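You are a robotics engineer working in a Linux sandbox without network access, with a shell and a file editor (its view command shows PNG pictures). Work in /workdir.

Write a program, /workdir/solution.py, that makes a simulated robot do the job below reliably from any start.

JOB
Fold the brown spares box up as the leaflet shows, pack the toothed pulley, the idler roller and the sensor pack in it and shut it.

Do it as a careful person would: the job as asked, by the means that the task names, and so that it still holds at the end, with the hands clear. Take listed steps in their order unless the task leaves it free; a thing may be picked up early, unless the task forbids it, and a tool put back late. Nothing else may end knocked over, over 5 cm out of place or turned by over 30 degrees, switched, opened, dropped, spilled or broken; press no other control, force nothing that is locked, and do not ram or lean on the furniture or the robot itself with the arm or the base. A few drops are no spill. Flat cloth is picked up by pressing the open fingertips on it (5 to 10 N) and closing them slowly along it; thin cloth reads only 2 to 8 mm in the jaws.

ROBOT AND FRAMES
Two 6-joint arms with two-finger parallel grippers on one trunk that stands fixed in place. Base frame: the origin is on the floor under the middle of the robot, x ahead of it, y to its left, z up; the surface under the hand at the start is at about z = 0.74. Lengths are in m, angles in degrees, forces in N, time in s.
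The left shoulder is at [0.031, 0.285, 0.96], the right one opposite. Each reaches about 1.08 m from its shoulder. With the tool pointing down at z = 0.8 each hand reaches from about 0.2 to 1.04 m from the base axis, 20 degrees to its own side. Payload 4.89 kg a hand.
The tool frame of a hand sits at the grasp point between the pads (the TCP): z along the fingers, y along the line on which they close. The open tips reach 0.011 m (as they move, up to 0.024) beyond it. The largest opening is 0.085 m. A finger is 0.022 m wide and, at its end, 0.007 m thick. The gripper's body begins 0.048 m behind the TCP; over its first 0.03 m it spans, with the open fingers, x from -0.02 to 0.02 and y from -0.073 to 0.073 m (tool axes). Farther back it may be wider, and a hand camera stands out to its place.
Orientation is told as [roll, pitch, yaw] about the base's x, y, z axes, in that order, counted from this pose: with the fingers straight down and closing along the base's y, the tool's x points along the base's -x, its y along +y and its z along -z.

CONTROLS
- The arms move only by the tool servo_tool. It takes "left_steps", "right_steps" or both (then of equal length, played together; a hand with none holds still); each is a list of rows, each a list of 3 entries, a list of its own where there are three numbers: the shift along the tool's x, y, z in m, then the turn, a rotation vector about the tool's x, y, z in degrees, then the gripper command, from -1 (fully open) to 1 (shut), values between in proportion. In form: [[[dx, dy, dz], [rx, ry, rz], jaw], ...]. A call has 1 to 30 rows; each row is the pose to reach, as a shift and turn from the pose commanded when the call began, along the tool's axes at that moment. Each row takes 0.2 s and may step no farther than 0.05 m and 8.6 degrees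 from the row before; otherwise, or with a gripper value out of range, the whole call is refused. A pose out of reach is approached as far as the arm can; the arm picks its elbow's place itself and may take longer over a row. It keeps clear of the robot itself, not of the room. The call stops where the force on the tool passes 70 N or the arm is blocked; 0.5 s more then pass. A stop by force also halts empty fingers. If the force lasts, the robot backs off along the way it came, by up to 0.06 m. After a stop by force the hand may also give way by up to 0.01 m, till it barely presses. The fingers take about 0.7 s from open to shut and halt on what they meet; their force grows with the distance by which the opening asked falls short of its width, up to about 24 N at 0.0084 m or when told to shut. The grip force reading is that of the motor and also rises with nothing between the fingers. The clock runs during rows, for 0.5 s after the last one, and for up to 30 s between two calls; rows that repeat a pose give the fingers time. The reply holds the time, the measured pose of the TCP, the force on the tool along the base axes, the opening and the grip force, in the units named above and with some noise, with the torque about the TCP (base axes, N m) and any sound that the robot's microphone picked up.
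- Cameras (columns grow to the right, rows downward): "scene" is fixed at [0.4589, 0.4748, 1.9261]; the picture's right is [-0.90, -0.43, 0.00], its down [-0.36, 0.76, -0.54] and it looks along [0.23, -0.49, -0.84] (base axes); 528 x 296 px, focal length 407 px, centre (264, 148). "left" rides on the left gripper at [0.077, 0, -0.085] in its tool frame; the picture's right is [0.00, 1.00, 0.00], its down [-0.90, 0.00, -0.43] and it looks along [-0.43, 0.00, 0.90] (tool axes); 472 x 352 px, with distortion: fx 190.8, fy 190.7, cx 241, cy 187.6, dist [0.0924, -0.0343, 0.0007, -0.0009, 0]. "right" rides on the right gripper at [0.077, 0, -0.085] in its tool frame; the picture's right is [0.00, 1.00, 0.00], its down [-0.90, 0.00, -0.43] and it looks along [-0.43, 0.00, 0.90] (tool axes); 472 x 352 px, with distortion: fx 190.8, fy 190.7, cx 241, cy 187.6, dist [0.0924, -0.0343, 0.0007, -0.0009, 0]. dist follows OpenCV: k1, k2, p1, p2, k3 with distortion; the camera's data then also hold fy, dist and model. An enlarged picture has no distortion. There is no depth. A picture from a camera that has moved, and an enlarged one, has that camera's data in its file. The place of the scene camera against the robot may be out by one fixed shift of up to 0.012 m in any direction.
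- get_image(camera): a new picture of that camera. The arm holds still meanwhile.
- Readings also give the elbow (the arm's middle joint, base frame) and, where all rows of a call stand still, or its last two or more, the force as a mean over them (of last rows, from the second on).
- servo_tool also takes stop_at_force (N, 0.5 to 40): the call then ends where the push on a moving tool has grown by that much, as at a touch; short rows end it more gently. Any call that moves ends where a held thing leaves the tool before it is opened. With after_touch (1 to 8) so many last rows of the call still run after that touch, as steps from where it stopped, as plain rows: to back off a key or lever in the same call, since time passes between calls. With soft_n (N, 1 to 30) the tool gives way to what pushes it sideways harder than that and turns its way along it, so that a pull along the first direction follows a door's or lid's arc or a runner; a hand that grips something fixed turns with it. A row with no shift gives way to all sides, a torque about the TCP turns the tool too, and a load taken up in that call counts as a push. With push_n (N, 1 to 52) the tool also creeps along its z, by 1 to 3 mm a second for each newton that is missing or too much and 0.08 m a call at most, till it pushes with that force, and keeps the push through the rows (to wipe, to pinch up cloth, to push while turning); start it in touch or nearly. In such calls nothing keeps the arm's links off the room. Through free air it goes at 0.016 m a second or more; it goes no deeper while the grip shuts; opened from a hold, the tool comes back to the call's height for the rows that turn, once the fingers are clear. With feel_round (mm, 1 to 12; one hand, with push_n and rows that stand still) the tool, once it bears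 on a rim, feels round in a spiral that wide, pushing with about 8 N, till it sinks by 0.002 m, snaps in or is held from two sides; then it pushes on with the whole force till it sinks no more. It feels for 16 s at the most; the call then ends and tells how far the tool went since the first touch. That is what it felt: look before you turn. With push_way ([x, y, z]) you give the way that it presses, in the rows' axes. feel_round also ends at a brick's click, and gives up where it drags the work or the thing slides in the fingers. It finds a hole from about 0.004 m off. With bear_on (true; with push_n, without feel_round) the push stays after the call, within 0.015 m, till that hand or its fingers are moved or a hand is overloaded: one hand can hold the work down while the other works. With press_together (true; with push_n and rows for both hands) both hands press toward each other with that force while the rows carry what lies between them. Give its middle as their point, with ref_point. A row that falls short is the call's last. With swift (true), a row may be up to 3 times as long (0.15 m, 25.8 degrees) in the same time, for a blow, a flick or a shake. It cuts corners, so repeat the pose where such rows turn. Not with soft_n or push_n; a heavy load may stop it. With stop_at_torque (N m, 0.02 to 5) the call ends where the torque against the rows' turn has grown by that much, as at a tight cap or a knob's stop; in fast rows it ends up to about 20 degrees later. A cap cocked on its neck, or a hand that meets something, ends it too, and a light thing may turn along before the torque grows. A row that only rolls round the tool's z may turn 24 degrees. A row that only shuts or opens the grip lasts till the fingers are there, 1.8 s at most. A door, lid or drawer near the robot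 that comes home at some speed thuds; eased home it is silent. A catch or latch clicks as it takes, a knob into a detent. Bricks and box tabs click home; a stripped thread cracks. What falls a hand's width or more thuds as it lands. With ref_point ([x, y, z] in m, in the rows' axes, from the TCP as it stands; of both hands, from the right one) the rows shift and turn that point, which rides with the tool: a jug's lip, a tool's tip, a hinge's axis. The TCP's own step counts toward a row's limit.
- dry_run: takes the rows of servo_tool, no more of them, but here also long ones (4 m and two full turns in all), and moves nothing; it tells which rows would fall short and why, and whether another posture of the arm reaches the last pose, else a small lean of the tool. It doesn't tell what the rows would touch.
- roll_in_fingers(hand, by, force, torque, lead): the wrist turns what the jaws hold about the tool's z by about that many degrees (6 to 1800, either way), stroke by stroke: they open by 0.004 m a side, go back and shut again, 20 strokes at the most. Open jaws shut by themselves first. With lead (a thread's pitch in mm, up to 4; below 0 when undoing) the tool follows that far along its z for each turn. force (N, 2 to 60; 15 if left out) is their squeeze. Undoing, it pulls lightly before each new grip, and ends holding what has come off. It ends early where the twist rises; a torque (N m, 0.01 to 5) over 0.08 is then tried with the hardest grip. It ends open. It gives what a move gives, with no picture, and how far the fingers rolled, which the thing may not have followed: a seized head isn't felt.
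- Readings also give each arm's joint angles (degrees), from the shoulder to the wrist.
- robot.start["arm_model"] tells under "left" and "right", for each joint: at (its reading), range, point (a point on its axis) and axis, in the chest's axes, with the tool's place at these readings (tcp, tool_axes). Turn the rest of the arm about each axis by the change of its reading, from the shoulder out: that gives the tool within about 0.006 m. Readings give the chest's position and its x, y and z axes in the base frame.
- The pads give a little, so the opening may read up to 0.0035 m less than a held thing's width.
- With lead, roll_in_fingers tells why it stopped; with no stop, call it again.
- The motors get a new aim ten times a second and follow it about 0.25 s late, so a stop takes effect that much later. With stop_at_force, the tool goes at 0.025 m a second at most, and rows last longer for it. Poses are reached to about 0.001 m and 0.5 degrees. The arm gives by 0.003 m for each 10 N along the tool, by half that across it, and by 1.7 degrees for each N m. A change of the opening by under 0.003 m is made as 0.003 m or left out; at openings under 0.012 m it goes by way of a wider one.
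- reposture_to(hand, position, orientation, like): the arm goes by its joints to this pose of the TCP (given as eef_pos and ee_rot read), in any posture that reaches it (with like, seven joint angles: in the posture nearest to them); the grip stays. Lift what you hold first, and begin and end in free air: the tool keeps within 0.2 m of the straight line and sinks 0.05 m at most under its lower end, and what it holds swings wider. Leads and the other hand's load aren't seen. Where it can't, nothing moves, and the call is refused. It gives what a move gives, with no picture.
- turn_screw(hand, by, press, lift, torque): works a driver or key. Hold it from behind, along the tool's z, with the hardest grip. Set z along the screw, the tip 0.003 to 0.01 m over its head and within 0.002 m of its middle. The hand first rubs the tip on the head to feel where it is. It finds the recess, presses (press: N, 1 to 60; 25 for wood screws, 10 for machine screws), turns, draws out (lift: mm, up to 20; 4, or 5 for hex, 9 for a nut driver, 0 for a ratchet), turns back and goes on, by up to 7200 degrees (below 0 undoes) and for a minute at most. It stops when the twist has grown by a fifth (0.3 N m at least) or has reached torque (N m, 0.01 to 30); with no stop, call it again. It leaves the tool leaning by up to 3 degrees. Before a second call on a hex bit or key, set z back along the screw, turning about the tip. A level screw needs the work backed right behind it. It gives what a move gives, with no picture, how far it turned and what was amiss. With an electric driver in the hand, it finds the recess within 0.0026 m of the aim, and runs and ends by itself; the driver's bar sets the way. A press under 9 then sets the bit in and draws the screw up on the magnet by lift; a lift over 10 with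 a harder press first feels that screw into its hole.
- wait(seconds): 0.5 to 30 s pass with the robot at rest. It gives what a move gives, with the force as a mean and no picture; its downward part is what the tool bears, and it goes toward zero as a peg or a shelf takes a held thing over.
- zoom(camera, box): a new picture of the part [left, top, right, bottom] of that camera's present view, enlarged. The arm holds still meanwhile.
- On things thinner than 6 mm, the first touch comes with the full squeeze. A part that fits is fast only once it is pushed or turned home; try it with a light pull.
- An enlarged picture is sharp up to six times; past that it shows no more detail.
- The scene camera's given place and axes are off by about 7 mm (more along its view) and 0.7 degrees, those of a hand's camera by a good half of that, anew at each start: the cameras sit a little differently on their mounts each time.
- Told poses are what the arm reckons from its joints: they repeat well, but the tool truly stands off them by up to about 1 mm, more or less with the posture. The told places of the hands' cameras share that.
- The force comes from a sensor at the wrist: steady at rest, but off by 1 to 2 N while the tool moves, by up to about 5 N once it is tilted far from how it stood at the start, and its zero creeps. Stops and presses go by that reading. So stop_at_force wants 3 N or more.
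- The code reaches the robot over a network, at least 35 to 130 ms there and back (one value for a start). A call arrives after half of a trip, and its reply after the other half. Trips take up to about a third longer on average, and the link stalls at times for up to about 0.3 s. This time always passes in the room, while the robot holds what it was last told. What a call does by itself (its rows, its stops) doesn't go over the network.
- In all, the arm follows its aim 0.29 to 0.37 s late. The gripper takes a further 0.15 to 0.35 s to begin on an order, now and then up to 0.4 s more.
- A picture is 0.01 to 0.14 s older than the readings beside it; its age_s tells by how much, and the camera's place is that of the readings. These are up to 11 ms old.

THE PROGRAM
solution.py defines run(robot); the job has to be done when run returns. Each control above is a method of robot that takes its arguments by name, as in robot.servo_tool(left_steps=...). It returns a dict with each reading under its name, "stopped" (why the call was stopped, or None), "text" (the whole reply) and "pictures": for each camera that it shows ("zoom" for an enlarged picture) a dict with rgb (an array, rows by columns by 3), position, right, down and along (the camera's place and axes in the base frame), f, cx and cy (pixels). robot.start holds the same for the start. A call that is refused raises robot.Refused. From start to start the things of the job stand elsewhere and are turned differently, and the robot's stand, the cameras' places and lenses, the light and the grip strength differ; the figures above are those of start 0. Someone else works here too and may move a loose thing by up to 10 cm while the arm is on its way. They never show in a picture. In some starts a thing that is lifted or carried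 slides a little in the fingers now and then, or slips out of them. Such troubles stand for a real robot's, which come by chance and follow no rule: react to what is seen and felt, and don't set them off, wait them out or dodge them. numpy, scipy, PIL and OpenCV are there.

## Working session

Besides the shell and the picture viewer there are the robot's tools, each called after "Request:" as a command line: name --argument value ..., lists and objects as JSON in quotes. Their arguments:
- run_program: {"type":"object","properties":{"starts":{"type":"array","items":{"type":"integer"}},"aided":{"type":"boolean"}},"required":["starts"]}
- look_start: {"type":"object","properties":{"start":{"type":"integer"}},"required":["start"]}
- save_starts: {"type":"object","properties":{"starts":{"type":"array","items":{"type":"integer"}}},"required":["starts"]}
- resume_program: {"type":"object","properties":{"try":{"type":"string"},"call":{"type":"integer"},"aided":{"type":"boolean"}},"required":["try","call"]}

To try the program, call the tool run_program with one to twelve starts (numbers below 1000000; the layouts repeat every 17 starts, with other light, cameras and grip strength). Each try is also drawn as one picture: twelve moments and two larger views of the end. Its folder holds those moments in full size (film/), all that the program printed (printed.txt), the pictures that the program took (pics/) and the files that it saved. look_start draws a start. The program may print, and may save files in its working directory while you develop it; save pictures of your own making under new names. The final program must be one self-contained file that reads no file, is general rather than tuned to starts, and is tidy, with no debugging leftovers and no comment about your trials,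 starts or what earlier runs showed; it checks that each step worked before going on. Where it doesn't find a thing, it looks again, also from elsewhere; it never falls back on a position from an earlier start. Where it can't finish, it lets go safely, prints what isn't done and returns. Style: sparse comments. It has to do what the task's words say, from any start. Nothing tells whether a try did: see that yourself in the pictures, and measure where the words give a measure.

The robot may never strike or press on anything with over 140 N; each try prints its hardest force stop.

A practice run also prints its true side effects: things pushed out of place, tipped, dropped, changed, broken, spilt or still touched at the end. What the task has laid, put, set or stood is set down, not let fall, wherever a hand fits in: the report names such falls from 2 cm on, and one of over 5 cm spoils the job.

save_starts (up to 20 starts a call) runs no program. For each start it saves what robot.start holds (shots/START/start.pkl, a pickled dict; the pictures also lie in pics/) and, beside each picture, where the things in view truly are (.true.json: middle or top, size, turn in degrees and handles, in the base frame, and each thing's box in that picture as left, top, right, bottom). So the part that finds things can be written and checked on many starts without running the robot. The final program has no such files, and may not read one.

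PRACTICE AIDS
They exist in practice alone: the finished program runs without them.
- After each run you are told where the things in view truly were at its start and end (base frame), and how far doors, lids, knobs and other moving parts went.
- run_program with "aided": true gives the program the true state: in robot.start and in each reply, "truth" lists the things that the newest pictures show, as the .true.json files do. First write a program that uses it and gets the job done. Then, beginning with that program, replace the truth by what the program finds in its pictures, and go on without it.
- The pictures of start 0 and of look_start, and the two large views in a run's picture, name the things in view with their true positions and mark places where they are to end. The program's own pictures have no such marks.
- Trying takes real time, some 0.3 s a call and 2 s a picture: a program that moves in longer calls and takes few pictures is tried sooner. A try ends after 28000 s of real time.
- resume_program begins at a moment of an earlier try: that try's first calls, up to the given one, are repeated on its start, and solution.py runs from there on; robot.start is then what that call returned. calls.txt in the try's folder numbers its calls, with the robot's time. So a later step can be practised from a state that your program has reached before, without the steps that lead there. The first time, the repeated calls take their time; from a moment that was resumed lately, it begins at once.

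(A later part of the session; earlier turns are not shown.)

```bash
            extent = [(x, y, 0) for x in (-33, 33) for y in (-20, 20)] if item == SENSOR else [(0, 0, 0)]
            return all(self.in_box(Frame(*found.world(point)), 8 if item == SENSOR else 29) for point in extent)
        self.find_items([item])
        return False


class Job(Picker):
    """The steps of the leaflet. Card springs back, so most folds are overbent and held a while."""

    def pad_on_edge(self, hand, hinge, way, length, yaw, force):
        """Push the pad of one open finger against the edge of a flat panel."""
        arms, box = self.arms, self.box[hand]
        finger = (0, OPEN / 2 * np.sign((turn(yaw * UP) @ TOOL_DOWN)[:, 1] @ way))

        def pad(radius, z):
            return box.pose(hinge + way * radius + UP * z, yaw, way[:2] * 2.5, OPEN, finger)

        arms.go(hand, pad(length + 6, 100), pad(length + 6, 8))
        arms.settle(hand)
        arms.go(hand, pad(length + 5, -1), step=2)
        arms.go(hand, pad(length - 2, -1), step=2)
        arms.press(hand, box.axes @ -way, force, rows=4)
        return pad

    def prise(self, hand, way, length, start, end, force, rows=4):
        """Carry the edge up its arc by the friction of the pad."""
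        box, along = self.box[hand], np.cross(UP, way)
        out, up = polar(length, end) - polar(length, start)
        by = way * out + UP * up + along * (self.arms.force(hand) @ box.axes @ along) * 0.15
        out, up = polar(1, (start + end) / 2)
        self.arms.press(hand, box.axes @ (-way * out - UP * up), force, box.axes @ by, rows)

    def break_crease(self, hinge, way, length, yaw):
        """Raise a flat panel until it stays off the table; tells whether the pad kept its edge."""
        arms, box = self.arms, self.box[RIGHT]
        self.pad_on_edge(RIGHT, hinge, way, length, yaw, 18)
        for start, end, force in ((0, 6, 18), (6, 18, 18), (18, 34, 18), (34, 50, 12.6)):
            self.prise(RIGHT, way, length, start, end, force)
            pad = box.local(arms.tip(RIGHT)) + way * OPEN / 2 - hinge
            kept = np.hypot(pad @ way, pad[2]) > length - 7
            if not kept:
                break
        arms.shift(RIGHT, box.axes @ (way * 12 - UP * 3 * kept), step=3)
        arms.shift(RIGHT, box.axes @ way * 12, step=6)
        arms.sync(RIGHT)
        return kept

    def sweep(self, hand, hinge, way, length, start, end, lean=(0, 0)):
        """Lead a panel's edge along its arc with the side of the shut fingertips."""
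        half, poses = 11 if way[0] else 7, []
        for angle in np.linspace(start, end, int(abs(end - start) / 7) + 2):
            out, up = polar(length if angle < 90 else length - 11, angle)
            out, up = out + CARD / 2 * sin(angle), up + CARD / 2 - (11 if angle < 90 else CARD / 2 * cos(angle))
            poses.append(self.box[hand].pose(hinge + way * (out + half) + UP * up, 0, lean))
        self.arms.go(hand, *poses, step=8)

    def raise_panel(self, name, hold, look, hinge, length, overbend, dwell, rest):
        """Fold a panel that lies flat; `rest` is the angle at which it should then stay."""
        arms, hinge, way = self.arms, vec(*hinge, 0), vec(*PANELS[name][2], 0)
        self.hold(hold, look)
        if self.folds.get(name, 0) < 15:
            if not self.break_crease(hinge, way, length, 90 if way[0] else 0):
                return False
            self.folds[name] = 23
            self.look(look)
        box = self.box[RIGHT]
        arms.go(RIGHT, *[box.pose(hinge + way * (length + 20) + UP * z) for z in (100, 8)])
        arms.settle(RIGHT)
        self.sweep(RIGHT, hinge, way, length, 18, overbend)
        arms.wait(dwell)
        self.sweep(RIGHT, hinge, way, length, overbend, rest - 22)
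        self.folds[name] = rest
        if name in SIDE.values():
            self.folds.update({ear: -20 for ear, panel in PANELS.items() if panel[0] == name})
        view = self.look(look, keep_frame=True)
        angle = fold_by_outline(view, box, self.folds, name, range(0, 116, 3))
        self.folds[name] = angle if np.isfinite(angle) else rest
        return angle >= rest - 12

    def raise_side(self, side):
        hold = Hold(LEFT, (-35 * side, 55), (-10 * side, 25), 45, (-5 * side, 0))
        return self.raise_panel(SIDE[side], hold, OVER_BACK, (91.5 * side, -15), 53, 156, 6, 86)

    def raise_wing(self, side):
        hold = Hold(LEFT, (-35 * side, -190), (-5, 20), 45, (-5 * side, 0))
        return self.raise_panel(WING[side], hold, OVER_LID, (87 * side, -258), 44, 165, 6, 96)

    def raise_flap(self):
        hold = Hold(LEFT, (0, -175), (0, 20), 45, (0, -5))
        return self.raise_panel('flap', hold, Look(RIGHT, (0, -300, 170), 0), (0, -302.7), 44.3, 108, 2, 61)

    def fold_ear(self, side, end):
        """Turn in the ear at the front (`end` 1) or back (-1) of a side."""
        if end > 0:
            name, look, hold, wall = FRONT_EAR[side], OVER_FRONT, Hold(RIGHT, (0, -40), (0, -25), 30), 80
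        else:
            name, look, hold, wall = BACK_EAR[side], OVER_BACK, Hold(LEFT, (0, 40), (0, 25), 20), 85
        self.hold(hold, look)
        arms, hand, box = self.arms, look.hand, self.box[look.hand]
        up, inward, ahead = vec(side * cos(wall), 0, sin(wall)), vec(-side * sin(wall), 0, cos(wall)), vec(0, end, 0)

        def behind(angle, height=26):
            along, back = ahead * cos(angle) + inward * sin(angle), ahead * sin(angle) - inward * cos(angle)
            stand_off = 4.4 + 9 * abs(back @ inward) + 7 * abs(back @ ahead)
            tip = vec(side * 91.5, end * 84, CARD / 2) + up * height + along * 33 + back * stand_off
            return box.pose(tip, 0, (side * (90 - wall), 0))

        arms.go(hand, behind(-30, 100), behind(-30))
        arms.go(hand, *map(behind, np.linspace(-30, 160, 16)), step=10)
        arms.wait(5)
        arms.go(hand, *map(behind, np.linspace(160, 70, 8)), behind(70, 100), step=20)
        self.folds.update({name: 88, SIDE[side]: min(self.folds[SIDE[side]], 80)})
        view = self.look(look, keep_frame=True)
        self.folds[SIDE[side]] = fold_by_outline(view, box, self.folds, SIDE[side], range(50, 110))
        return ear_by_fluting(view, box, self.folds, name) >= 76

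    def square_sides(self):
        """Folding the ears has drawn the sides outward; push them upright again."""
        self.hold(Hold(RIGHT, (0, -40), (0, -25), 30), OVER_FRONT)
        arms, box = self.arms, self.box[LEFT]
        for side in (FAR, NEAR):
            arms.go(LEFT, *[box.pose((145 * side, 60, z), 0, (0, 10)) for z in (110, 35)])
            self.sweep(LEFT, vec(91.5 * side, 60, 0), vec(side, 0, 0), 53, 60, 93, (0, 10))
            arms.go(LEFT, *[box.pose((130 * side, 60, z), 0, (0, 10)) for z in (42, 110)])
            self.folds[SIDE[side]] = 88
        view = self.look(OVER_FRONT)
        return all(fold_by_outline(view, self.box[LEFT], self.folds, name, range(50, 110)) >= 83 for name in SIDE.values())

    def front_wall_angle(self):
        view = self.look(Look(LEFT, (0, 90, 190), 0), keep_frame=True)
        return fold_by_outline(view, self.box[LEFT], self.folds, 'front wall', range(0, 100, 2))

    def raise_front_wall(self):
        self.hold(Hold(RIGHT, (0, -40), (0, -25), 30), OVER_FRONT)
        arms, box, way = self.arms, self.box[LEFT], vec(0, 1, 0)
        if not self.folds.get('inner wall'):
            pad = self.pad_on_edge(LEFT, way * 86.5, way, 112.5, 0, 10)
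            self.prise(LEFT, way, 112.5, 0, 3, 10)
            self.prise(LEFT, way, 112.5, 3, 15, 10, rows=8)
            arms.go(LEFT, *[pad(*vec(57, 0) + polar(51, angle)) for angle in (42, 52, 62, 72)], step=4)
            arms.shift(LEFT, box.axes @ way * 35, step=8)
            arms.shift(LEFT, 40 * UP)

        def edge(y, z, lean):
            return box.pose((0, y, z), 0, (0, lean), at=(0, -7))

        arms.go(LEFT, edge(200, 90, 25), edge(200, 8, 25))
        arms.settle(LEFT)
        arms.go(LEFT, edge(152, 8, 25), step=6)
        arms.go(LEFT, *[edge(*vec(86.5, 1.4) + polar(63, angle), np.interp(angle, (30, 90), (25, 10)))
                        for angle in np.linspace(7, 92, 20)], step=5)
        arms.wait(3)
        arms.go(LEFT, edge(110, 70, 10), edge(150, 70, 10), edge(165, 80, 0), step=10)
        self.folds.update({'front wall': 47, 'wall top': 8, 'inner wall': 31})
        if self.front_wall_angle() >= 30:
            return True
        self.folds.update({'front wall': 0, 'wall top': 0, 'inner wall': 0})
        return False

    def crease_wall_top(self):
        """Bend the narrow top of the front wall over first, or the tabs would miss their slots."""
        arms, box = self.arms, self.box[LEFT]

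        def edge(y, z, lean=0):
            return box.pose((0, y, z), 0, (0, lean), at=(0, -7))

        def on_inner_wall(wall):
            return vec(86.5, 1.4) + polar(53, wall) + polar(6.8, wall + 10) + polar(12, wall + 45) + polar(1.4, wall - 45)

        arms.go(LEFT, edge(175, 120), edge(160, 80), edge(*on_inner_wall(47) + (8, 0)), step=20)
        arms.settle(LEFT)
        arms.go(LEFT, *[edge(*on_inner_wall(wall)) for wall in np.linspace(47, 88, 6)], step=5)
        arms.go(LEFT, edge(75, 66, -5), edge(72, 60, -10), edge(71, 55, -15), edge(71, 50, -15), edge(73, 39, -15), step=2)
        arms.press(LEFT, -UP, 32, rows=10)
        arms.wait(4)
        creased = box.local(arms.tip(LEFT))[2] < 53
        arms.shift(LEFT, 20 * UP, step=5)
        arms.sync(LEFT)
        arms.go(LEFT, edge(110, 85), edge(150, 85), step=20)
        self.folds.update({'front wall': 52, 'wall top': 56, 'inner wall': 32})
        return creased

    def roll_inner_wall(self):
        """Pinch the inner wall against the front wall, then press the top until the tabs click."""
        arms, box = self.arms, self.box[LEFT]

        def outer_pad(y, z, gap, lean=0):
            return box.pose((0, y, z), 0, (0, lean), gap, (0, gap / 2))

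        arms.heard = ''
        if not self.crease_wall_top():
            return False
        arms.go(LEFT, outer_pad(150, 90, 75, 25), outer_pad(135, 34, 75, 25), step=20)
        arms.settle(LEFT)
        arms.go(LEFT, *[outer_pad(*vec(88.5, 1.4) + polar(45, angle), 75, 25) for angle in np.linspace(52, 89, 5)], step=6)
        arms.go(LEFT, outer_pad(89, 46, 36, 25), step=2)
        for z, gap, lean in ((46, 36, 25), (41, 36, 3), (12, 36, 0), (11, 28, 0), (11, 22, 0), (12, 16, 0), (12, 12, 0)):
            arms.go(LEFT, outer_pad(89, z, gap, lean), step=3)
        arms.go(LEFT, box.pose((0, 83.5, 12)))
        arms.go(LEFT, box.pose((0, 83, 10), gap=30))
        arms.go(LEFT, box.pose((0, 83, 75), gap=30), step=15)
        self.folds.update({'front wall': 89, 'wall top': 80, 'inner wall': 100})
        if not self.front_wall_angle() >= 82:
            self.folds.update({'front wall': 52, 'wall top': 56, 'inner wall': 32})
            return False
        for x in (0, -50, 50):
            arms.go(LEFT, *[box.pose((x, 81, z), 0, (0, -5)) for z in (90, 62)])
            for force in (10, 20, 30):
                arms.press(LEFT, -UP, force, rows=8)
            arms.shift(LEFT, 30 * UP, step=5)
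            arms.sync(LEFT)
            if arms.heard.count('click') >= 2:
                break
        self.folds.update({'front wall': 90, 'wall top': 93, 'inner wall': 86})
        self.folds.update({name: 90 for name in (*SIDE.values(), *FRONT_EAR.values())})
        if 'click' in arms.heard and self.front_wall_angle() >= 84:
            return True
        self.folds['front wall'] = 60
        return False

    def raise_back_wall(self):
        """Swing the lid up by its flap, so that the back wall's crease gives and not the lid's."""
        self.hold(Hold(LEFT, (0, 20), (0, 15), 20, yaw=-90), Look(RIGHT, (0, -280, 220), 0))
        arms, box = self.arms, self.box[RIGHT]

        def on_flap(swing, gap=0, depth=20):
            lean = min(np.clip(self.folds['flap'], 50, 75) - 90 + swing, 25)
            back, up = polar(216.2 - 1.5 * min(1, swing / 10), swing)
            return box.pose((0, -86.5 - back + depth * sin(lean), 1.4 + up + depth * cos(lean)), 0, (0, lean), gap)

        start = self.folds.get('back wall', 0)
        arms.go(RIGHT, on_flap(start, 30, 110), on_flap(start, 30), step=15)
        arms.go(RIGHT, on_flap(start))
        arms.go(RIGHT, *map(on_flap, np.linspace(start, 82, 24)[1:]), step=15)
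        arms.wait(3)
        arms.go(RIGHT, *map(on_flap, np.linspace(82, 52, 8)[1:]), step=15)
        arms.go(RIGHT, on_flap(52, 30))
        arms.go(RIGHT, on_flap(52, 30, 90), step=20)
        self.folds.update({'back wall': 26, 'lid': 1})
        view = self.look(Look(RIGHT, (0, -170, 270), 0), keep_frame=True)
        self.folds['back wall'] = fold_by_outline(view, box, self.folds, 'back wall', range(0, 70))
        return self.folds['back wall'] >= 14

    def shut_lid(self):
        """The right hand brings the lid over and hooks the back wall; the left tucks the flap in."""
        arms = self.arms
        self.look(OVER_FRONT)

        def tucker(y, z):
            return self.box[LEFT].pose((0, y, z), -90, (0, 30), 60, (-11, 0))

        def on_lid(wall, slope, lean, along, gap):
            stand_off = 1.4 + 7 * max(0, sin(slope + lean))
            y, z = vec(-86.5, 1.4) + polar(53.1, 180 - wall) + polar(along, slope) + polar(stand_off, slope + 90)
            return self.box[RIGHT].pose((0, y, z), 0, (0, lean), gap, (0, gap / 2))

        def hooked(slope):
            y, z = vec(1.4, 5.5) + polar(81, slope) + polar(1.4, slope + 90)
            return on_lid(90, slope, -min(40, np.degrees(np.arctan2(z, y))), 81, OPEN)

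        def on_flap(slope, fold, along):
            return tucker(*vec(-86.5, 54.5) + polar(163.1, slope) + polar(along, slope - fold) + polar(1.4, slope - fold + 90))

        arms.go(LEFT, tucker(130, 110), tucker(120, 60), tucker(100, 42))
        arms.settle(LEFT)
        arms.go(LEFT, tucker(89.5, 42), step=3)
        self.look(OVER_TRAY)
        box = self.box[RIGHT]
        arms.go(RIGHT, *[box.pose((0, y, z), 0, (0, -50)) for y, z in ((-355, 210), (-355, 40), (-285, 40))], step=30)
        arms.settle(RIGHT)
        arms.go(RIGHT, *[on_lid(wall, 180 - wall, -50, 143, 0) for wall in (15, 25, 35, 45)], step=15)
        arms.go(RIGHT, *[on_lid(45 + 45 * t, 135 - 45 * t, -50 + 10 * t, 143 - 62 * t, OPEN * t)
                         for t in np.linspace(0.2, 1, 5)], step=15)
        for slopes in ((80, 70, 60), (52, 44), (36, 30, 25)):
            arms.go(RIGHT, *map(hooked, slopes), step=8)
            if arms.force(RIGHT)[2] > 8:
                raise Blocked('a wing met the side')
        arms.go(LEFT, tucker(115, 50), tucker(125, 100), step=20)
        arms.go(LEFT, *[on_flap(25, fold, 25) for fold in (30, 50, 60, 75, 90, 106)], step=5)
        slopes = np.linspace(25, 12.5, 8)[1:]
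        arms.move({RIGHT: list(map(hooked, slopes)), LEFT: [on_flap(slope, 106, 15 + 0.4 * slope) for slope in slopes]})
        arms.shift(LEFT, box.axes @ (0, 30, 10), step=5)
        arms.shift(LEFT, box.axes @ (0, 60, 60))
        for slope in (8, 4, 0):
            arms.go(RIGHT, hooked(slope), step=2)
            if arms.force(RIGHT)[2] > 9:
                break
        arms.wait(4)
        arms.shift(RIGHT, box.axes @ (0, -5, 30), step=5)
        self.folds.update({'back wall': 88, 'lid': 91, 'flap': 89})
        view = self.look(Look(RIGHT, (-40, -40, 130), 0))
        return fold_by_outline(view, self.box[RIGHT], self.folds, 'lid', range(40, 96)) >= 87

    def steps(self):
        yield 'find the blank', self.find_blank
        for side in (NEAR, FAR):
            yield f'fold up the {SIDE[side]}', self.raise_side, side
        for end, ears in ((-1, BACK_EAR), (1, FRONT_EAR)):
            for side in (FAR, NEAR):
                yield f'fold in the {ears[side]}', self.fold_ear, side, end
        yield 'set the sides upright', self.square_sides
        yield 'fold up the front wall', self.raise_front_wall
        yield 'lock the inner wall', self.roll_inner_wall
        for side in (NEAR, FAR):
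            yield f'fold up the {WING[side]}', self.raise_wing, side
        yield 'fold up the flap', self.raise_flap
        yield 'fold up the back wall', self.raise_back_wall
        yield 'find the parts', self.find_parts
        for item in ITEMS:
            yield f'pack the {item}', self.pack, item
        yield 'shut the lid', self.shut_lid

    def find_blank(self):
        self.survey()
        self.calibrate(LEFT)
        self.set_box(LEFT, self.box[LEFT])
        self.bring_to_station()
        self.gauge()
        return True

    def find_parts(self):
        self.stand_by(RIGHT)
        self.release()
        self.find_items(ITEMS)
        return True


FELT_CARD = 1.8


def run(robot):
    job = Job(robot)
    steps = list(job.steps())
    try:
        while steps:
            job.attempt(*steps[0])
            steps.pop(0)
        for hand in HANDS:
            job.stand_by(hand)
    except (Failed, Blocked, robot.Refused) as trouble:
        job.back_off()
        print(f'Stopped: {trouble}. Not done:', '; '.join(step[0] for step in steps))
E
cat > dev/hook.py <<'E'


# ---- development hook ----
import sys, pickle
np.set_printoptions(precision=1, suppress=True, linewidth=250)
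_LOG = open('log.txt', 'w'); _T = {}; _FRESH = set(); _N = [0]; _JOB = []; _DUMP = []
_NAME = {'right side':'near side','left side':'far side','right front ear':'near front ear','left front ear':'far front ear','right back ear':'near back ear','left back ear':'far back ear','right lid wing':'near wing','left lid wing':'far wing','lid flap':'flap'}
_ABBR = {'near side':'NS','far side':'FS','near front ear':'NF','far front ear':'FF','near back ear':'NB','far back ear':'FB','front wall':'FW','wall top':'WT','inner wall':'IW','back wall':'BW','lid':'LID','near wing':'NW','far wing':'FWg','flap':'FL'}
_LAST = {}
def _log(*a): print(*a, file=_LOG, flush=True)
def _true_box():
    t = _T.get('brown spares box')
    return t and Frame(t['centre'][0] * 1000, t['centre'][1] * 1000, 740, wrap(t['yaw'] + 180))
def _true_folds(): return {_NAME.get(n[17:], n[17:]): u['now'] for n, u in _T.items() if 'now' in u}
def _where():
    f = sys._getframe(2); out = []
    while f:
        if isinstance(f.f_locals.get('self'), Bench) and f.f_code.co_name not in ('attempt', '<listcomp>'): out.append(f'{f.f_code.co_name}:{f.f_lineno}')
        f = f.f_back
    return '<'.join(out[:2])
_call = Arms.call
def _logged(self, control, **kw):
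    r = _call(self, control, **kw); _N[0] += 1
    for t in r.get('truth') or []: _T[t['name']] = t
    if control == 'get_image' or not _JOB: return r
    j = _JOB[0]; s = f"#{_N[0]} {r['time_s']:.0f}s {_where()} "
    for h in HANDS:
        if h + '_steps' in kw or (control == 'wait' and np.linalg.norm(self.force(h)) > 3):
            b = j.box.get(h, j.table); s += f"{h[0].upper()}{b.local(self.tip(h))} F{self.force(h) @ b.axes} g{self.gap(h):.0f} "
    if control == 'wait' and 'F[' not in s and not r.get('heard'): return r
    for n, a in _true_folds().items():
        if abs(a - _LAST.get(n, 0)) >= 1.5: _LAST[n] = a; s += f'{_ABBR[n]}={a:.0f} '
    if _true_box() and j.box:
        e = j.box[LEFT].local(_true_box().origin)[:2]
        if np.linalg.norm(e - _LAST.get('e', 0)) > 0.9: s += f'box{e} '; _LAST['e'] = e
    extra = [l for l in r['text'].split('\n') if l and not l.startswith(('time_s', 'left_', 'right_', 'chest', 'truth'))]
    _log(s, ('STOP ' + r['stopped'][:60]) if r['stopped'] else '', ' | '.join(l[:150] for l in extra if l[:20] != (r['stopped'] or '')[:20]))
    return r
Arms.call = _logged
def _wrap(name, show):
    f = globals()[name]
    def g(*a, **k):
        r = f(*a, **k); _log(f'  {name}', show(r, *a, **k))
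        pack = lambda x: ('view', x.picture, x.mount) if isinstance(x, View) else ('frame', *x.origin, x.yaw) if isinstance(x, Frame) else [pack(y) for y in x] if isinstance(x, list) else dict(x) if isinstance(x, dict) else None if callable(x) else x
        _DUMP.append((_N[0], name, [pack(x) for x in a], k, dict(_T)))
        return r
    globals()[name] = g
def _err(F):
    G = _true_box()
    return np.r_[G.local(F.origin)[:2], wrap(F.yaw - G.yaw)] if G else ''
_wrap('fit_box', lambda r, v, fr, folds, loose=None, **k: 'NONE' if not r else f"{r[0].origin} {r[0].yaw:.1f} err{_err(r[0])} " + ' '.join(f'{_ABBR[n]}={r[1][n]:.0f}/{_true_folds().get(n, np.nan):.0f}' for n in loose or {}) + (f' mount{r[2]}' if k.get('calibrate') else ''))
_wrap('search_box', lambda r, *a: 'NONE' if not r else f'{r.origin} {r.yaw:.0f} err{_err(r)}')
_wrap('fold_by_outline', lambda r, v, fr, folds, n, a: f'{n} {r} true {_true_folds().get(n)}')
_wrap('ear_by_fluting', lambda r, v, fr, folds, n: f'{n} {r} true {_true_folds().get(n)}')
_wrap('find_item', lambda r, v, n, ar, span, al: f'{n} span {span} ' + ('NONE' if not r else f"{r.origin[:2]} {r.yaw:.0f}") + (f" true {_T[n]['centre']} {_T[n]['yaw']} tilt {_T[n]['tilt']}" if n in _T else ''))
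_attempt = Bench.attempt
def _attempt_logged(self, what, action, *a, **k):
    if not _JOB: _JOB.append(self)
    def act(*a):
        _log(f'== {what}')
        try: r = action(*a)
        except Exception as e: _log(f'== {what} -> EXC {e!r}'); raise
        _log(f'== {what} -> {bool(r)} #{_N[0]} ' + ' '.join(f'{_ABBR[n]}={x:.0f}' for n, x in _true_folds().items() if abs(x) > 2))
        if r: pickle.dump({'what': what, 'aim': {h: tuple(p) for h, p in self.arms.aim.items()}, **{k: v for k, v in vars(self).items() if k in ('mount', 'bias', 'folds', 'edge', 'left_end')}, 'holding': self.holding and tuple(self.holding), **{k: {n: (*f.origin, f.yaw) for n, f in getattr(self, k).items()} for k in ('box', 'items')}}, open(f'state_{_N[0]}.pkl', 'wb'))
        return r
    return _attempt(self, what, act, *a, **k)
Bench.attempt = _attempt_logged
_run = run
def run(robot):
    for t in robot.start.get('truth') or []: _T[t['name']] = t
    try: _run(robot)
    finally: pickle.dump(_DUMP, open('dump.pkl', 'wb'))
E
cat > dev/build.sh <<'E'
#!/bin/bash
# build.sh [final]: solution.py from the parts, with the logging hook unless 'final'
cd /workdir; cat dev/p1_core.py dev/p2_vision.py dev/p3_job.py > solution.py
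[ "$1" = final ] || cat dev/hook.py >> solution.py
python3 -m pyflakes solution.py 2>/dev/null; python3 -m py_compile solution.py && wc -l solution.py
E
chmod +x dev/build.sh; dev/build.sh
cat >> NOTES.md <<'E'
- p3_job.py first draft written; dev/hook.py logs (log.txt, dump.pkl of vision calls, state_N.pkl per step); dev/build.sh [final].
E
```

```text
1407 solution.py
```

```bash
cd /workdir && ls dev && cat dev/build.sh && cat dev/p1_core.py
```

```text
base0.py
base1.py
build.sh
hook.py
lib.py
mk.sh
mock.py
mont.py
p1_core.py
p2_vision.py
p3_job.py
pr.sh
vis.py
#!/bin/bash
# build.sh [final]: solution.py from the parts, with the logging hook unless 'final'
cd /workdir; cat dev/p1_core.py dev/p2_vision.py dev/p3_job.py > solution.py
[ "$1" = final ] || cat dev/hook.py >> solution.py
python3 -m pyflakes solution.py 2>/dev/null; python3 -m py_compile solution.py && wc -l solution.py
"""Fold the spares box, pack the pulley, the roller and the sensor pack in it, and shut it.

Lengths are in mm and angles in degrees. The box frame has its origin on the table under the
middle of the box's floor, Y toward the front wall and X toward the far side.
"""
from collections import namedtuple

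import cv2
import numpy as np
from scipy.optimize import least_squares
from scipy.spatial.transform import Rotation

LEFT, RIGHT = HANDS = ('left', 'right')
UP = np.array([0, 0, 1.0])
TOOL_DOWN = np.diag([-1.0, 1, -1])
OPEN = 85
SHOULDER = {LEFT: np.array([60, 420, 960]), RIGHT: np.array([60, -420, 960])}
LONGEST_STRETCH = 795

Pose = namedtuple('Pose', 'place axes gap')


class Failed(Exception):
    """A step could not be done."""


class Blocked(Exception):
    """A move ended early against something."""


def vec(*values):
    return np.array(values, float)


def sin(angle):
    return np.sin(np.radians(angle))


def cos(angle):
    return np.cos(np.radians(angle))


def polar(length, angle):
    return length * vec(cos(angle), sin(angle))


def turn(rotvec):
    return Rotation.from_rotvec(np.asarray(rotvec, float), degrees=True).as_matrix()


def rotvec_of(matrix):
    return Rotation.from_matrix(matrix).as_rotvec(degrees=True)


def wrap(angle, period=360):
    return (angle + period / 2) % period - period / 2


def finger_reach(gap):
    return np.interp(gap, [0, 21, 42.5, 64, 85], [24, 23.7, 21.5, 17.5, 11])


def stretch(hand, pose):
    """Distance from the shoulder to the first wrist joint that `pose` asks for."""
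    wrist = pose.place - 242 * pose.axes[:, 2] - SHOULDER[hand]
    aside = np.degrees(np.arcsin(134 / np.linalg.norm(wrist[:2]))) * np.sign(SHOULDER[hand][1])
    plane = np.array([turn(aside * UP) @ (*wrist[:2], 0) / np.linalg.norm(wrist[:2]), UP])
    outward, upward = plane @ pose.axes[:, 2]
    return np.linalg.norm(plane @ wrist - 100 * vec(-upward, outward) / np.hypot(outward, upward))


class Frame:
    """A level frame on the table, in which poses of the hands are given."""

    def __init__(self, x, y, z, yaw=0.0):
        self.origin, self.yaw, self.axes = vec(x, y, z), yaw, turn(yaw * UP)

    def world(self, points):
        return np.asarray(points, float) @ self.axes.T + self.origin

    def local(self, points):
        return (np.asarray(points, float) - self.origin) @ self.axes

    def pose(self, tip, yaw=0, lean=(0, 0), gap=0, at=(0, 0)):
        """The pose that puts the point `at` (tool x, y) of the fingertips on `tip`.

        The top of the hand leans toward X and Y by the angles in `lean`.
        """
        axes = self.axes @ turn((-lean[1], lean[0], 0)) @ turn(yaw * UP) @ TOOL_DOWN
        return Pose(self.world(tip) - axes @ vec(*at, finger_reach(gap)), axes, gap)

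    def lean_to_reach(self, hand, tip, lean=(0, 0)):
        """`lean`, increased toward the shoulder until the arm reaches `tip`."""
        inward, lean = (self.local(SHOULDER[hand]) - tip)[:2], vec(*lean)
        for _ in range(40):
            if stretch(hand, self.pose(tip, 0, lean)) > LONGEST_STRETCH:
                lean += inward / np.linalg.norm(inward)
        return lean

    def reach(self, hand, tip, yaw=0, lean=(0, 0), gap=0):
        return self.pose(tip, yaw, self.lean_to_reach(hand, tip, lean), gap)


class Arms:
    """Moves the hands along straight lines between absolute poses."""

    def __init__(self, robot):
        self.robot, self.state, self.heard = robot, dict(robot.start), ''
        self.aim = {hand: self.measured(hand)._replace(gap=min(self.gap(hand), OPEN)) for hand in HANDS}

    def call(self, control, **arguments):
        reply = getattr(self.robot, control)(**arguments)
        self.state.update(reply)
        self.heard += str(reply.get('heard') or '')
        return reply

    def gap(self, hand):
        return 1000 * self.state[hand + '_opening']

    def force(self, hand):
        return vec(*self.state[hand + '_contact_force'])

    def measured(self, hand):
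        axes = Rotation.from_euler('xyz', self.state[hand + '_ee_rot'], degrees=True).as_matrix()
        return Pose(1000 * vec(*self.state[hand + '_eef_pos']), axes @ TOOL_DOWN, self.gap(hand))

    def tip(self, hand):
        place, axes, _ = self.measured(hand)
        return place + axes[:, 2] * finger_reach(self.aim[hand].gap)

    def sync(self, hand):
        self.aim[hand] = self.measured(hand)._replace(gap=self.aim[hand].gap)

    def settle(self, *hands):
        """Let hands in free air come to rest, and go on from where they truly are."""
        self.wait(0.5)
        for hand in hands:
            self.sync(hand)

    def wait(self, seconds):
        self.call('wait', seconds=seconds)

    def path(self, hand, poses, step):
        rows, last = [], self.aim[hand]
        for pose in poses:
            shift, twist = pose.place - last.place, rotvec_of(last.axes.T @ pose.axes)
            count = int(np.ceil(max(np.linalg.norm(shift) / step, np.linalg.norm(twist) / 8, 1e-6)))
            rows += [Pose(last.place + shift * t, last.axes @ turn(twist * t), last.gap + (pose.gap - last.gap) * t)
                     for t in np.arange(1, count + 1) / count]
            last = pose
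        return rows

    def send(self, rows, **options):
        steps = {}
        for hand, poses in rows.items():
            place, axes, _ = self.aim[hand]
            steps[hand + '_steps'] = [[(axes.T @ (pose.place - place) / 1000).tolist(),
                                       rotvec_of(axes.T @ pose.axes).tolist(),
                                       float(np.clip(1 - 2 * pose.gap / OPEN, -1, 1))] for pose in poses]
            self.aim[hand] = poses[-1]
        reply = self.call('servo_tool', **steps, **options)
        stopped = reply['stopped'] or ('short by' in reply['text'] and 'a pose is out of reach')
        if stopped or 'push_n' in options:
            for hand in rows:
                self.sync(hand)
        return stopped

    def move(self, ways, step=40):
        """Move each hand in `ways` through its poses, `step` mm a row at most."""
        paths = {hand: self.path(hand, poses, step) for hand, poses in ways.items()}
        count = max(map(len, paths.values()))
        paths = {hand: rows + rows[-1:] * (count - len(rows)) for hand, rows in paths.items()}
        for first in range(0, count, 30):
            rows = {hand: path[first:first + 30] for hand, path in paths.items()}
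            for _ in range(5):
                stopped = self.send(rows)
                # Card that springs from between the fingers ends a call without any harm.
                if not stopped or 'held thing' not in stopped:
                    break
                rows = {hand: self.path(hand, self.remaining(hand, poses), step) for hand, poses in rows.items()}
                rows = {hand: (poses + poses[-1:] * 30)[:min(30, max(map(len, rows.values())))]
                        for hand, poses in rows.items()}
            if stopped:
                raise Blocked(stopped)

    def remaining(self, hand, poses):
        now = self.measured(hand)
        misses = [np.linalg.norm(pose.place - now.place) + abs(pose.gap - now.gap) / 4 for pose in poses]
        return poses[min(int(np.argmin(misses)) + 1, len(poses) - 1):]

    def go(self, hand, *poses, step=40):
        self.move({hand: poses}, step)

    def shift(self, hand, by, step=40):
        self.go(hand, self.aim[hand]._replace(place=self.aim[hand].place + by), step=step)

    def grip(self, hand, gap):
        self.go(hand, self.aim[hand]._replace(gap=gap))

    def press(self, hand, way, force, by=(0, 0, 0), rows=3, keep=False):
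        """Push along `way` with `force` while shifting `by`; `keep` holds the push afterwards."""
        start = self.aim[hand]
        poses = [start._replace(place=start.place + vec(*by) * t) for t in np.arange(1, rows + 1) / rows]
        options = {'bear_on': True} if keep else {}
        way = start.axes.T @ way / np.linalg.norm(way)
        stopped = self.send({hand: poses}, push_n=float(force), push_way=way.tolist(), **options)
        if stopped and 'held thing' not in stopped:
            raise Blocked(stopped)

    def touch(self, hand, by, force=4, step=2):
        """Move slowly by `by` until the hand meets something; tells whether it did."""
        start = self.aim[hand]
        rows = self.path(hand, [start._replace(place=start.place + by)], step)
        return any(self.send({hand: rows[first:first + 30]}, stop_at_force=force)
                   for first in range(0, len(rows), 30))
```

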